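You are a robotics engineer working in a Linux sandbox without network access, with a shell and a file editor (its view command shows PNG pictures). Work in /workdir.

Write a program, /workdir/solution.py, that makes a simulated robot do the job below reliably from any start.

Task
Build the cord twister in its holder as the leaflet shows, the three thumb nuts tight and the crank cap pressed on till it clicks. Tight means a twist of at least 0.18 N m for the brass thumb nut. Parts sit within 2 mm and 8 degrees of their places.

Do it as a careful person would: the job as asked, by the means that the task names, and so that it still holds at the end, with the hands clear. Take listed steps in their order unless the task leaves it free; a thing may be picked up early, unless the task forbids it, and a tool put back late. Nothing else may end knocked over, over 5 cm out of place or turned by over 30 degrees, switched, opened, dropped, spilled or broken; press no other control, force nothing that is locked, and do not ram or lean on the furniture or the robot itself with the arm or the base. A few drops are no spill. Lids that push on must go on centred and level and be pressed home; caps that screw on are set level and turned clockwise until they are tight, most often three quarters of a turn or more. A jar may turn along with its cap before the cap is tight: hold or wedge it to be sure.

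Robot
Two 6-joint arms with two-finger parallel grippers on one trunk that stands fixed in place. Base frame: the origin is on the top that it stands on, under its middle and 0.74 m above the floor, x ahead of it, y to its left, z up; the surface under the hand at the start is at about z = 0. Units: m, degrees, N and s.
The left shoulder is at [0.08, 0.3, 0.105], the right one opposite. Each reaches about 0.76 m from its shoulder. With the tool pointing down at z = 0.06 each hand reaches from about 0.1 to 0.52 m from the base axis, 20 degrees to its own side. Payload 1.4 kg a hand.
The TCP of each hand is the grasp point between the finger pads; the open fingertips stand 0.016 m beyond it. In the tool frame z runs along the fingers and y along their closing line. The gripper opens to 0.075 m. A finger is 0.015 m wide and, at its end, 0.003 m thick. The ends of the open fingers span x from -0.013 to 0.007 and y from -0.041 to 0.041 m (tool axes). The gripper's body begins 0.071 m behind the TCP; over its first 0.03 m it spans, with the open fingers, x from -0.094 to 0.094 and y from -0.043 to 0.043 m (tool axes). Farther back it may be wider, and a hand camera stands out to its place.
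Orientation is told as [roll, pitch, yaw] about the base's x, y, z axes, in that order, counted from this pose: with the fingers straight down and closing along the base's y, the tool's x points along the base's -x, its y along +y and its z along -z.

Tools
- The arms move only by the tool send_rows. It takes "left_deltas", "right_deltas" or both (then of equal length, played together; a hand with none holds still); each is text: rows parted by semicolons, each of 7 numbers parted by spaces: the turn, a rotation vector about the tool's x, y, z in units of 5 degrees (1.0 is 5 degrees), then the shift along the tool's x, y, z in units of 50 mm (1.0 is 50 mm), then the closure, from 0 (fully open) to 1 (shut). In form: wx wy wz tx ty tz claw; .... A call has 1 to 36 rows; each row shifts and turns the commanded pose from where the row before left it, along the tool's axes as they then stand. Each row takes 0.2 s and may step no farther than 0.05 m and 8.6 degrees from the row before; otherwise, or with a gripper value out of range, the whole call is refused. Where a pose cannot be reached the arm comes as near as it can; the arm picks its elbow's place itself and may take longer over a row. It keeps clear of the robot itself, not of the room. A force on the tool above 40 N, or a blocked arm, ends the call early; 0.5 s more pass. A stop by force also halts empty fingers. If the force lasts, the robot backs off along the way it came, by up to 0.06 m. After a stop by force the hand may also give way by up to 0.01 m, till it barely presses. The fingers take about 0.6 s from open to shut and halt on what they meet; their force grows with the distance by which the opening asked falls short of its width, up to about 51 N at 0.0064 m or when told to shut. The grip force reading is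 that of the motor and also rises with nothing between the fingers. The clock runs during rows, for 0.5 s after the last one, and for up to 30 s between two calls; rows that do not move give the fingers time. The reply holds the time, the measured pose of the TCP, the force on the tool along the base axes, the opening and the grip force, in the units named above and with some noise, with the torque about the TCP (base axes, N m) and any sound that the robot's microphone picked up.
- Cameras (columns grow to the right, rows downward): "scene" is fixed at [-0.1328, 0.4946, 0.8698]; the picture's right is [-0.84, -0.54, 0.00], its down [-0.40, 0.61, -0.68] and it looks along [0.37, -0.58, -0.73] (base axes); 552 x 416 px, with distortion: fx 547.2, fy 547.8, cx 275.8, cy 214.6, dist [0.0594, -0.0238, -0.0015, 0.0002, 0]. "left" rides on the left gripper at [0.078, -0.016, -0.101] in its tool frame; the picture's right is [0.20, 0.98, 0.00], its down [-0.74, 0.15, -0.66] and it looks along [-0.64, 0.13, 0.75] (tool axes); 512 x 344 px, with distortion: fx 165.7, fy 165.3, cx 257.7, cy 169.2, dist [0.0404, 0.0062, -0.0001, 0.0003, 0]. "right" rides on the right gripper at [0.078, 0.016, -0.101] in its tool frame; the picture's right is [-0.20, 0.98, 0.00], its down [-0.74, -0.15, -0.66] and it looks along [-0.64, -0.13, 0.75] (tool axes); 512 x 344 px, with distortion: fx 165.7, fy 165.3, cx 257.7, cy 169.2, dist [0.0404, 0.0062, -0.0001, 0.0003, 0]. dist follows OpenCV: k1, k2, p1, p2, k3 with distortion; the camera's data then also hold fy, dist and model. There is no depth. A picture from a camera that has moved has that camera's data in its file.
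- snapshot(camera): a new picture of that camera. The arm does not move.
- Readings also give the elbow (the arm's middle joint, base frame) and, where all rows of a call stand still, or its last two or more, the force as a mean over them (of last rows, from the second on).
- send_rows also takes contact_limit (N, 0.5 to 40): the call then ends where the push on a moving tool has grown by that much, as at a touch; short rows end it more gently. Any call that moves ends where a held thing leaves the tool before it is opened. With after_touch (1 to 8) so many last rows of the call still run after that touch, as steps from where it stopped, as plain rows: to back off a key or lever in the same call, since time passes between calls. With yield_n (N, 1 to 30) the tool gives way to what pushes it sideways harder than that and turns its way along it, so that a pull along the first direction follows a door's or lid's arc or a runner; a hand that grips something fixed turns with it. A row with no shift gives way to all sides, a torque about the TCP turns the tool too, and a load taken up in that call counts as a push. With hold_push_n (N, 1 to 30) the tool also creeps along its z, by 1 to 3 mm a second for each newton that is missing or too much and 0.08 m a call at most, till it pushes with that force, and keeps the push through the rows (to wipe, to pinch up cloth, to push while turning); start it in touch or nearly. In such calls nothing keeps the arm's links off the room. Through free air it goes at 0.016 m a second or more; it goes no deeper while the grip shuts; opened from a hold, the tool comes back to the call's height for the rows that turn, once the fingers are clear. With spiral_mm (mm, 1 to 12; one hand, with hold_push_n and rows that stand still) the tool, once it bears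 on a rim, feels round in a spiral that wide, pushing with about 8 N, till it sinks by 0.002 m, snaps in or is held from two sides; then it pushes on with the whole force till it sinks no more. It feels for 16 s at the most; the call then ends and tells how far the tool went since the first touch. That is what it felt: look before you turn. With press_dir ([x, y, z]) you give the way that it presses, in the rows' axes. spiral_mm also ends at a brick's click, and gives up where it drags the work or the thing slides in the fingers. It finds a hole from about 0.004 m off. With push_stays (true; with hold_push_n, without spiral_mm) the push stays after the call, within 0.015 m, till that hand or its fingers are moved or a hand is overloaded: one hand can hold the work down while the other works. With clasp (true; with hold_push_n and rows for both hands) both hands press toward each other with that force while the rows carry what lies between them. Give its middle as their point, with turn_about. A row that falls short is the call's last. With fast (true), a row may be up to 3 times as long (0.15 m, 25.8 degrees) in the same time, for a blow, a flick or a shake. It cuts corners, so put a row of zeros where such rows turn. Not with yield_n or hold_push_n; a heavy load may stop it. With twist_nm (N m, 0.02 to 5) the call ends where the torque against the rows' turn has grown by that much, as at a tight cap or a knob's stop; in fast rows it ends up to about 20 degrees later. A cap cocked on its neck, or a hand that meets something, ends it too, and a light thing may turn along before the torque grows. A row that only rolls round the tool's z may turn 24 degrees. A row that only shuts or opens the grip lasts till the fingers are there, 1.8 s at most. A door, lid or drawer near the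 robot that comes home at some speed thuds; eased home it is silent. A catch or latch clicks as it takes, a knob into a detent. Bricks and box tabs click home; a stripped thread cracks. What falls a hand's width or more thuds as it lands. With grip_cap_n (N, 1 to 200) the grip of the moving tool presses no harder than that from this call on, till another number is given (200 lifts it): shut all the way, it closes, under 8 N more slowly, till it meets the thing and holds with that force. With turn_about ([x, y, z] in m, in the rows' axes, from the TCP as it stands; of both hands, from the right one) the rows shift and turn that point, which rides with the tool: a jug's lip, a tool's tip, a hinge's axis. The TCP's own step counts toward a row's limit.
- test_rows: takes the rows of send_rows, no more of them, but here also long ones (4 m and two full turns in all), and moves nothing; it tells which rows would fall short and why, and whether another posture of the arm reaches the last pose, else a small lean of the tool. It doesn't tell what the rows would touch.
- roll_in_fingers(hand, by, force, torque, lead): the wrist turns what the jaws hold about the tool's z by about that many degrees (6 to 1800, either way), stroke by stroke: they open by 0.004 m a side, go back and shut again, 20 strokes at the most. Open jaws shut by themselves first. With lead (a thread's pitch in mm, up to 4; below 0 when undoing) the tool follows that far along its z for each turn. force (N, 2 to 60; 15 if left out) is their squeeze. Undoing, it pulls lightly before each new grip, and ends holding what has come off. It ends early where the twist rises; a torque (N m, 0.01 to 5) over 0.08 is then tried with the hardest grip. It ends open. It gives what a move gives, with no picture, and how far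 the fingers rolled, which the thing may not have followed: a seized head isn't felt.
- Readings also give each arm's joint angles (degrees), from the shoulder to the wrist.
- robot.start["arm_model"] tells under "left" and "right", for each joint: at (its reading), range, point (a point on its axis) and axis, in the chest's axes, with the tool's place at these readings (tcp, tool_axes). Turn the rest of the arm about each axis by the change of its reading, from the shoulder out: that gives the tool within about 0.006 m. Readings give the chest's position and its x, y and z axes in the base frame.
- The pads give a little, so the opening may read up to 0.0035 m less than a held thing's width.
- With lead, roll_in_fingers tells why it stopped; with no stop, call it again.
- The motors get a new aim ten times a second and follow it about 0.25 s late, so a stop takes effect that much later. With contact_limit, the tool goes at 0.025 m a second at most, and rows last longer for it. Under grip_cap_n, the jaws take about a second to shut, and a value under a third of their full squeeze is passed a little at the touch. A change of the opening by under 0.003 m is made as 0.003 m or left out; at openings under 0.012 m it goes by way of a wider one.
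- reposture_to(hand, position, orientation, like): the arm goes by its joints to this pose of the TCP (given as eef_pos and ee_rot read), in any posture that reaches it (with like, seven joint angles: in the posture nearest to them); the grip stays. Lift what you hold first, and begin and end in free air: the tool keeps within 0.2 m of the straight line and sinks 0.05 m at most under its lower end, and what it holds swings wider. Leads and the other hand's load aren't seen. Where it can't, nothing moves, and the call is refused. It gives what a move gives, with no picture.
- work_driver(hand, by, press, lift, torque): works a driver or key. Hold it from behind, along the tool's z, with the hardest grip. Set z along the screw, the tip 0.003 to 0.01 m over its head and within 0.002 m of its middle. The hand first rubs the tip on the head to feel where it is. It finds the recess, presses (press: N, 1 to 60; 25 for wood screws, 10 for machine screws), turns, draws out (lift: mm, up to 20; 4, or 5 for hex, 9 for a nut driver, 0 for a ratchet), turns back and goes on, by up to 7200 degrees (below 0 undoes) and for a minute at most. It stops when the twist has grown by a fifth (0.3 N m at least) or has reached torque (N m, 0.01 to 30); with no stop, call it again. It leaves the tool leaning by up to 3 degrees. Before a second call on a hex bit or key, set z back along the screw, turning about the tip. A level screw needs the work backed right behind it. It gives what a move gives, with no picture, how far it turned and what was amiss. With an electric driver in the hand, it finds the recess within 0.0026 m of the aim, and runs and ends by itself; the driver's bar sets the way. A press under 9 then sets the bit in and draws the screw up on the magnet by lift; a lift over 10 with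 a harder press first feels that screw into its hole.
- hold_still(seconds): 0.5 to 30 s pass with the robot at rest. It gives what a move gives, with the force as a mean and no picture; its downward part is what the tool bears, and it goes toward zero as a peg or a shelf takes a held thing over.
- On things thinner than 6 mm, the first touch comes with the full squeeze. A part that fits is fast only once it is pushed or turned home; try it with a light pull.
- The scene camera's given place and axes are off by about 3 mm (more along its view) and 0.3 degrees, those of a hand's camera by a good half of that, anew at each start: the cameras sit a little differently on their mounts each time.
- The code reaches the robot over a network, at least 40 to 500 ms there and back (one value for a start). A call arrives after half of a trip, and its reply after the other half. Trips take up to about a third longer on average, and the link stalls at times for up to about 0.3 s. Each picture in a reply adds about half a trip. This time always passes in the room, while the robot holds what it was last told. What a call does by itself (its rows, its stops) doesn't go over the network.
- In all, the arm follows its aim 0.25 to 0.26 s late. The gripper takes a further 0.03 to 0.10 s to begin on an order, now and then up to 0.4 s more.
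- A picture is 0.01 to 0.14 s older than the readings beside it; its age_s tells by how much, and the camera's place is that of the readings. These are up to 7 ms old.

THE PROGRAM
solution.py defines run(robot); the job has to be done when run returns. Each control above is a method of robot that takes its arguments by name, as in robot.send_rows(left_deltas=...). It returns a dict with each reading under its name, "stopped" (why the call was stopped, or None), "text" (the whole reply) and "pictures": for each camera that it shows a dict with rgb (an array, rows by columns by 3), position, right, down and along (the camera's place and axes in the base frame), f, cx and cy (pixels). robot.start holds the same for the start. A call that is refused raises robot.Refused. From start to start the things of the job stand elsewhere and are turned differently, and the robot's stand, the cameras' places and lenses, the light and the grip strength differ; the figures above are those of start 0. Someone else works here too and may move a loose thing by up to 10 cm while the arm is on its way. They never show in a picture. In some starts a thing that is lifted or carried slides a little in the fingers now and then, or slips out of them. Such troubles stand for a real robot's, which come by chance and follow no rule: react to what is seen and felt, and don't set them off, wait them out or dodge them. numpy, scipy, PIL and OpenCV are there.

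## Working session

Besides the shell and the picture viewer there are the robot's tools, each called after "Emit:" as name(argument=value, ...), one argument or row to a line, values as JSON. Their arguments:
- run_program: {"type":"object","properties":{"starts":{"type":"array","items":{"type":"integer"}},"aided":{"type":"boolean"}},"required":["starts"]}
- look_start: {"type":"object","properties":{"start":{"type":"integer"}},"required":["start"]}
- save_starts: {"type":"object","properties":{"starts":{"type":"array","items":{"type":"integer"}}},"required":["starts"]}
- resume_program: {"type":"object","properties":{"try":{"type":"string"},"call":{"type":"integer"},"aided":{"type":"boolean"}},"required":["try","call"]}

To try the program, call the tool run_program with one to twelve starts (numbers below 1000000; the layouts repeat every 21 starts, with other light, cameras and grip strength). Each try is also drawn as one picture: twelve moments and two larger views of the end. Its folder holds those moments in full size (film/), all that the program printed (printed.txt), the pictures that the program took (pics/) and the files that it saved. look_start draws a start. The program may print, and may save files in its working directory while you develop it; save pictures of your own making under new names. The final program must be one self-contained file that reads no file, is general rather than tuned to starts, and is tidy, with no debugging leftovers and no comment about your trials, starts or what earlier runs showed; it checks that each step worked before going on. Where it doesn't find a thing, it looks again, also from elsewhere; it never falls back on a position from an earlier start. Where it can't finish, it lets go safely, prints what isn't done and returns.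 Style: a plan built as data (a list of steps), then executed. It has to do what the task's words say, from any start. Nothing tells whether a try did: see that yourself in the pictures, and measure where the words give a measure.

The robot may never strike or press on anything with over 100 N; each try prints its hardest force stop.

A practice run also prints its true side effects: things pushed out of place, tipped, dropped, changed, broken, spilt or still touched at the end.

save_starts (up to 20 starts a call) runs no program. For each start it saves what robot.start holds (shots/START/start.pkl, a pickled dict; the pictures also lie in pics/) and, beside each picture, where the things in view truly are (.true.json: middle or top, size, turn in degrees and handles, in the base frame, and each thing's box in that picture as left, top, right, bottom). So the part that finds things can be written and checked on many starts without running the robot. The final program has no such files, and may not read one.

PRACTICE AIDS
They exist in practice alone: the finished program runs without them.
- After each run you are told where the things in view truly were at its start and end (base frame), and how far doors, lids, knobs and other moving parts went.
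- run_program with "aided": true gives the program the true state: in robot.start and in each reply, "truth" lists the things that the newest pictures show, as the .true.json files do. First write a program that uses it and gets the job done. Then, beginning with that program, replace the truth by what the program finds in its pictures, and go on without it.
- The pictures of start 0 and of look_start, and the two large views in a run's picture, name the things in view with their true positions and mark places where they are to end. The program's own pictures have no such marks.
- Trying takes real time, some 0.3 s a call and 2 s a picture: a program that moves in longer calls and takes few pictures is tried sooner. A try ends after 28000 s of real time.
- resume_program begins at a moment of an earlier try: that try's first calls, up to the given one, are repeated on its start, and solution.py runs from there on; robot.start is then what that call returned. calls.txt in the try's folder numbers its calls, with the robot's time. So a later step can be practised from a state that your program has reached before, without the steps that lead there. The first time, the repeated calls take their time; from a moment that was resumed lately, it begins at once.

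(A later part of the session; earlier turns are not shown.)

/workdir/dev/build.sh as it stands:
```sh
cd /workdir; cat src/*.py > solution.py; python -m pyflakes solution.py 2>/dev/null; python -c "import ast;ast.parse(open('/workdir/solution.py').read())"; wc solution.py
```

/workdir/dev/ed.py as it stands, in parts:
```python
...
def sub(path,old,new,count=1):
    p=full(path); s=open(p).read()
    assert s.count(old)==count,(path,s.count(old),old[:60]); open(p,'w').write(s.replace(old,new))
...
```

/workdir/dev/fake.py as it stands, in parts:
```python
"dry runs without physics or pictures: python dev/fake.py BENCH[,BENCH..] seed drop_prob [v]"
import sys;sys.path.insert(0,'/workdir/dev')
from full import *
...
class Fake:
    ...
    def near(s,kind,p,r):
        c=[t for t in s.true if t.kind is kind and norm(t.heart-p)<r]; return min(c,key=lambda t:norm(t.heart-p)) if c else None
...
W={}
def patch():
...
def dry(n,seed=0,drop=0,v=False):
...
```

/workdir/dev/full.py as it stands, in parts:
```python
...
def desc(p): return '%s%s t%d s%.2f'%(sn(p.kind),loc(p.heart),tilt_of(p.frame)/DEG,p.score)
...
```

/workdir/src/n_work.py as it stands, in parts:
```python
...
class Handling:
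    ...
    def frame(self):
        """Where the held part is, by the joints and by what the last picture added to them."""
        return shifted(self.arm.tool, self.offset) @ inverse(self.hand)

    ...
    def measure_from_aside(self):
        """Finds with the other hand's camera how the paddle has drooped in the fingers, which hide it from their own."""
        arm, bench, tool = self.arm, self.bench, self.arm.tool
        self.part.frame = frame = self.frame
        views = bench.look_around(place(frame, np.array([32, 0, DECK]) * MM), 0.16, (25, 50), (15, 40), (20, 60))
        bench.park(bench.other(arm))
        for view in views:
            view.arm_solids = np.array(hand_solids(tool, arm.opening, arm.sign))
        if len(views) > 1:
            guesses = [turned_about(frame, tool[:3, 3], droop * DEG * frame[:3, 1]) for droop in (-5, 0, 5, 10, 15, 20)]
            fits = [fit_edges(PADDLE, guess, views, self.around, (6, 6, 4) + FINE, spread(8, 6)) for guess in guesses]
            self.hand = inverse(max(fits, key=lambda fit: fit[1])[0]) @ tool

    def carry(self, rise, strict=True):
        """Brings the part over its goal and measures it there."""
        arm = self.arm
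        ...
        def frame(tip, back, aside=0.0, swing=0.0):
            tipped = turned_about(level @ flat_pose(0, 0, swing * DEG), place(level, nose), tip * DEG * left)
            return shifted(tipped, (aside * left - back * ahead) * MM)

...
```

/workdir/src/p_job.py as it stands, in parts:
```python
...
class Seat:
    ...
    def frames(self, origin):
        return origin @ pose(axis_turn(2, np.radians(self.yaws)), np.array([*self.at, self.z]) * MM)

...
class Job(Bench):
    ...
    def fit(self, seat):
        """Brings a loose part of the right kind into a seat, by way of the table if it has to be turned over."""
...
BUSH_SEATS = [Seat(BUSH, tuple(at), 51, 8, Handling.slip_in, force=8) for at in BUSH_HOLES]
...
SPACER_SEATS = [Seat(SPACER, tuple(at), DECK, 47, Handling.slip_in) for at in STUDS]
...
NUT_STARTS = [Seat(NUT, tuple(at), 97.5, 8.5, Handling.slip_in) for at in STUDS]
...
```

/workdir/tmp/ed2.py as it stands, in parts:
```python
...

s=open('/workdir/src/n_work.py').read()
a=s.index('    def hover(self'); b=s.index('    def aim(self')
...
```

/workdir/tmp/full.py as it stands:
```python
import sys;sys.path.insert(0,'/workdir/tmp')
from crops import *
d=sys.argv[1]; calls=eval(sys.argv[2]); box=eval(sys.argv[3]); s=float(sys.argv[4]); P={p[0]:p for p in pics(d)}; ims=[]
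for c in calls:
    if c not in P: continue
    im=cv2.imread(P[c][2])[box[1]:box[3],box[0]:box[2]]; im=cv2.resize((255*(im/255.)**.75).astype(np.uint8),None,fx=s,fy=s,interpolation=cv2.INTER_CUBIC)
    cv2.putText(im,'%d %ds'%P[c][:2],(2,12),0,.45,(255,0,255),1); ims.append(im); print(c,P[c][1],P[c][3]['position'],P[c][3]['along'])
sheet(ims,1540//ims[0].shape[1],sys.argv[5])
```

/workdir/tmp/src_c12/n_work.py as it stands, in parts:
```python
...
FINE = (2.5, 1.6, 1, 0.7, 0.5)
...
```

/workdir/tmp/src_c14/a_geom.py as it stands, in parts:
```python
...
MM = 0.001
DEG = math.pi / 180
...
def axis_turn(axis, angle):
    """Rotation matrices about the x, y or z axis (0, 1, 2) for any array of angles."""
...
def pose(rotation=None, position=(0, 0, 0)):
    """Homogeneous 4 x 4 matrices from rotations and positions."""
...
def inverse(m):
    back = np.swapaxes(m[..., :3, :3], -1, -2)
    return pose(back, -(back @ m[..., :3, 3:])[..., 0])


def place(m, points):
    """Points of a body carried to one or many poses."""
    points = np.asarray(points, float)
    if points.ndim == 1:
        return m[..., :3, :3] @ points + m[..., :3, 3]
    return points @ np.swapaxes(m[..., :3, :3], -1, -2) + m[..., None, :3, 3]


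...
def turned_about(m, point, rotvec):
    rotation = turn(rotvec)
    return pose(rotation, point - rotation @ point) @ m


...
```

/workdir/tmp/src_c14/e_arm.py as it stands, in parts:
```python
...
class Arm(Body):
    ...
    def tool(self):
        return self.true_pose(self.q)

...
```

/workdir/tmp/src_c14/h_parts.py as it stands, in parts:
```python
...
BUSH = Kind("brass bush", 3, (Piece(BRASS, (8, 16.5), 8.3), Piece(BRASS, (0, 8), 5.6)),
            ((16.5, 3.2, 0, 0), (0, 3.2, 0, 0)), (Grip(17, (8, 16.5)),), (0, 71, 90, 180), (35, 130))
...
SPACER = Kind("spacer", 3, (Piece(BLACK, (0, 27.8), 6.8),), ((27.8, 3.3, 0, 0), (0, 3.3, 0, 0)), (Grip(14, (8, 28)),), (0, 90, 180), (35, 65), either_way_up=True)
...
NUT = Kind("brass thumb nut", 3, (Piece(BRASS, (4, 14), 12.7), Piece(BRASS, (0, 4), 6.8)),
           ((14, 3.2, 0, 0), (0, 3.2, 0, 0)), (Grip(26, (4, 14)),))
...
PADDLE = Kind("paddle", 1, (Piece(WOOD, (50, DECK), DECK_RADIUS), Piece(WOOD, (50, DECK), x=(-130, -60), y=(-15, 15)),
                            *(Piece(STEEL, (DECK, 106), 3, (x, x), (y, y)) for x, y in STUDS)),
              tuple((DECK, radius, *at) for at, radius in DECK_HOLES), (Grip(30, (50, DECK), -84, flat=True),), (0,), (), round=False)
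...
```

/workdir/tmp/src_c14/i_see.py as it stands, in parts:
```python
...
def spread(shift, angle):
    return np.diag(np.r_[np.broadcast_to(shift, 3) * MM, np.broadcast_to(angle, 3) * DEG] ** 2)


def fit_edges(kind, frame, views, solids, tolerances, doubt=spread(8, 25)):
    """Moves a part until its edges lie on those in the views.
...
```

```bash
cd /workdir; python3 - <<'EOF'
import sys; sys.path.insert(0,'dev')
from ed import sub
sub('src/n_work.py','''            guesses = [turned_about(frame, tool[:3, 3], droop * DEG * frame[:3, 1]) for droop in (-5, 0, 5, 10, 15, 20)]
            fits = [fit_edges(PADDLE, guess, views, self.around, (6, 6, 4) + FINE, spread(8, 6)) for guess in guesses]
            self.hand = inverse(max(fits, key=lambda fit: fit[1])[0]) @ tool
''','''            guesses = [turned_about(frame, tool[:3, 3], droop * DEG * frame[:3, 1]) for droop in (-5, 0, 5, 10, 15, 20)]
            for _ in range(3):
                fits = [fit_edges(PADDLE, guess, views, self.around, (6, 6, 4) + FINE, spread(8, 6)) for guess in guesses]
                guesses = [max(fits, key=lambda fit: fit[1])[0]]
            self.hand = inverse(guesses[0]) @ tool
''')
EOF
cat > tmp/t157.py <<'EOF'
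import sys;sys.path.insert(0,'/workdir/dev')
from fake import *
import fake
patch()
done=set(); co=fake.carry_out
def carry(b,step):
    r=W['r']
    def move(kind,seat,dxy,z,tilt=0):
        F=seat.frames(r.home)[0]; t=r.near(kind,place(F,kind.heart),.01)
        t.frame=r.home@pose(axis_turn(1,tilt*DEG),np.array([seat.at[0]+dxy[0],seat.at[1]+dxy[1],z])*MM); print('moved',desc(t),flush=True)
    if step.name=='check bush 3': move(BUSH,BUSH_SEATS[2],eval(sys.argv[2]),59)
    if step.name=='check spacer 2': move(SPACER,SPACER_SEATS[1],eval(sys.argv[3]),59)
    if step.name=='check thumb nut 2': move(NUT,NUT_STARTS[1],(-14,22),93)
    return co(b,step)
fake.carry_out=carry
b,r=dry(sys.argv[1],0,0,False)
for t in r.true[1:]: print(desc(t),end='; ')
EOF
(timeout 400 python3 tmp/t157.py 14 "(3,-8)" "(-11,-2)" > tmp/o1.txt 2>&1 &) ; timeout 400 python3 tmp/t157.py 27 "(-9,3)" "(10,6)" > tmp/o2.txt 2>&1; sleep 15; cat tmp/o1.txt; echo; cat tmp/o2.txt
```

```text
moved bush[-15 -39  68] t0 s1.00
 175   276 TROUBLE check bush 3: a brass bush is not in its seat
moved spacer[ 15 -47  73] t0 s1.00
 350   545 TROUBLE check spacer 2: a spacer is not in its seat
moved nut[ 12 -23 101] t0 s1.00
 575   886 TROUBLE check thumb nut 2: a brass thumb nut is not in its seat
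== 14 0 True 16 t1278 cpu49 bu4 bu1 bu2 pi-0r pi2 pi-0r pi1 bu1 pi4 dr0 sp-0 sp0 sp-0 sp1 co1 nu-0 nu-0 nu-0 r120 nu-0 r210 r210 cr0 ca1
bush[36  0 60] t0 s1.00; pinion[36  0 75] t0 s1.00; spacer[26 45 73] t0 s1.00; bush[-18  31  60] t0 s1.00; pinion[-18  31  75] t0 s1.00; spacer[ 26 -45  73] t0 s1.00; bush[-18 -31  60] t0 s1.00; pinion[-18 -31  75] t0 s1.00; spacer[-52   0  73] t0 s1.00; drive[ 0  0 73] t0 s1.00; cover[ 0  0 93] t0 s1.00; crank[  0 -47 136] t0 s1.00; nut[ 26  45 100] t0 s1.00; nut[ 26 -45 100] t0 s1.00; nut[-52   0 100] t0 s1.00; cap[  0   0 128] t0 s1.00; 
moved bush[-27 -28  68] t0 s1.00
 268   452 TROUBLE check bush 3: a brass bush is not in its seat
moved spacer[ 36 -39  73] t0 s1.00
 438   716 TROUBLE check spacer 2: a spacer is not in its seat
moved nut[ 12 -23 101] t0 s1.00
 661  1043 TROUBLE check thumb nut 2: a brass thumb nut is not in its seat
== 27 0 True 16 t1443 cpu80 LIFTr sp-1r ca-0r bu2r bu1 bu1 bu2 pi-0r pi2 pi-0r pi0 bu2 pi0 dr0 sp0 sp-0 sp0 sp1 co1 nu-0 nu-0 nu-0 r120 nu-0 r180 r210 cr0 ca1
bush[36  0 60] t0 s1.00; pinion[36  0 75] t0 s1.00; spacer[26 45 73] t0 s1.00; bush[-18 -31  60] t0 s1.00; pinion[-18  31  75] t0 s1.00; spacer[-52   0  73] t0 s1.00; bush[-18  31  60] t0 s1.00; pinion[-18 -31  75] t0 s1.00; spacer[ 26 -45  73] t0 s1.00; drive[ 0  0 73] t0 s1.00; cover[ 0  0 93] t0 s1.00; crank[  0 -47 136] t0 s1.00; nut[ 26  45 100] t0 s1.00; nut[ 26 -45 100] t0 s1.00; nut[-52   0 100] t0 s1.00; cap[  0   0 128] t0 s1.00; 
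```

```bash
cd /workdir; sh dev/build.sh; cp solution.py tmp/solution_c15a.py; rm -rf tmp/src_c15; cp -r src tmp/src_c15; grep -n "#" solution.py | grep -v "^[0-9]*:# ----" | head -30; grep -n "print(\|open(" solution.py; (timeout 300 python3 dev/fake.py 11,33 1 0.15 > tmp/o1.txt 2>&1 &) ; timeout 300 python3 dev/fake.py 41 2 0.15 2>&1 | tail -20; sleep 30; cat tmp/o1.txt
```

```text
  2822  17644 144629 solution.py
1760:TOPPLING = 112  # degrees of tilt at which an upended bush or pinion is let go so that it settles on its side
1976:TIGHT = 0.31  # as read: the twist asked for, the wrist's friction, and a margin
2263:    # how each kind of part is brought home
2809:            print(f"{step.name}: {trouble}")
2820:            print(f"Stopped at '{step.name}': {reason}. Not done: " + ", ".join(left.name for left in PLAN[done:-1]) + ".")
2822:    print("The cord twister is built.")
  82   158 DROP bush[-102  128   22] t180 s1.00
  82   158 TROUBLE bush 1: the right arm was stopped: the held thing left the tool
 536   843 DROP nut[ -63 -134   16] t0 s1.00
 536   843 TROUBLE thumb nut 2 on its stud: the right arm was stopped: the held thing left the tool
 759  1283 DROP crank[-235  199    9] t90 s1.00
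 759  1283 TROUBLE crank: the left arm was stopped: the held thing left the tool
 777  1315 SHOVE crank[-235  199    9] t90 s0.80 ('left', array([-24.5, -43.6,   0. ])) 16s
 796  1359 DROP crank[-145  116    9] t90 s1.00
 796  1359 TROUBLE crank: the right arm was stopped: the held thing left the tool
== 41 2 True 16 t1530 cpu88 LIFTr nu-0r sp0r bu1 bu1 bu2 bu6r bu-0r bu2r bu1 pi-0r pi2 pi-0r pi1 pi1 dr0 sp0 sp-0 sp-0 co0 nu-0 nu-0 nu0 nu-0 r150 r210 r210 cr0r crX cr3 cr13 ca0
  45    88 DROP nut[-42  99   6] t180 s1.00
  45    88 TROUBLE clear the holder: the right arm was stopped: the held thing left the tool
 228   398 DROP pinion[76 29 24] t90 s1.00
 228   398 TROUBLE pinion 2: the right arm was stopped: the held thing left the tool
 495   794 DROP nut[ -35 -182   21] t90 s1.00
 495   794 TROUBLE thumb nut 2 on its stud: the right arm was stopped: the held thing left the tool
== 11 1 True 16 t1434 cpu81 LIFTl sp-1r nu-0r nu4r bu1 bu1 bu2 pi-0r pi2 pi1 pi2 pi5 dr0 sp0 sp-0 sp-0 co1 nu-0 nu-0 nu4r nu1 nu0r nu1 l150 r210 r210 cr2 ca0
  67   146 DROP bush[-37  23  66] t180 s1.00
  67   146 TROUBLE bush 1: the right arm was stopped: the held thing left the tool
```

```bash
cd /workdir; sleep 25; tail -8 tmp/o1.txt; pgrep -af fake.py
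```

```text
 228   398 TROUBLE pinion 2: the right arm was stopped: the held thing left the tool
 495   794 DROP nut[ -35 -182   21] t90 s1.00
 495   794 TROUBLE thumb nut 2 on its stud: the right arm was stopped: the held thing left the tool
== 11 1 True 16 t1434 cpu81 LIFTl sp-1r nu-0r nu4r bu1 bu1 bu2 pi-0r pi2 pi1 pi2 pi5 dr0 sp0 sp-0 sp-0 co1 nu-0 nu-0 nu4r nu1 nu0r nu1 l150 r210 r210 cr2 ca0
  67   146 DROP bush[-37  23  66] t180 s1.00
  67   146 TROUBLE bush 1: the right arm was stopped: the held thing left the tool
 208   362 DROP pinion[-177  235   14] t90 s1.00
 208   362 TROUBLE pinion 1: the left arm was stopped: the held thing left the tool
16447 timeout 300 python3 dev/fake.py 11,33 1 0.15
```

```bash
cd /workdir; for i in $(seq 30); do pgrep -f "dev/fake.py" >/dev/null || break; sleep 3; done; tail -5 tmp/o1.txt
```

```text
 435   738 DROP spacer[-40  14  66] t90 s1.00
 435   738 TROUBLE spacer 3: the right arm was stopped: the held thing left the tool
 762  1313 DROP crank[  87 -295   26] t0 s1.00
 762  1313 TROUBLE crank: the right arm was stopped: the held thing left the tool
== 33 1 True 16 t1483 cpu112 LIFTr nu1r bu1 bu3r bu1 bu3 bu5r bu2r bu1 piX pi4 piX pi3r piX pi2 piX pi2 piX pi0r pi1 dr0 sp-0 sp3 sp-0 sp7 co-0 nu-0 nu-0 nu-0 r150 r210 r210 cr-0r cr0 ca0
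```

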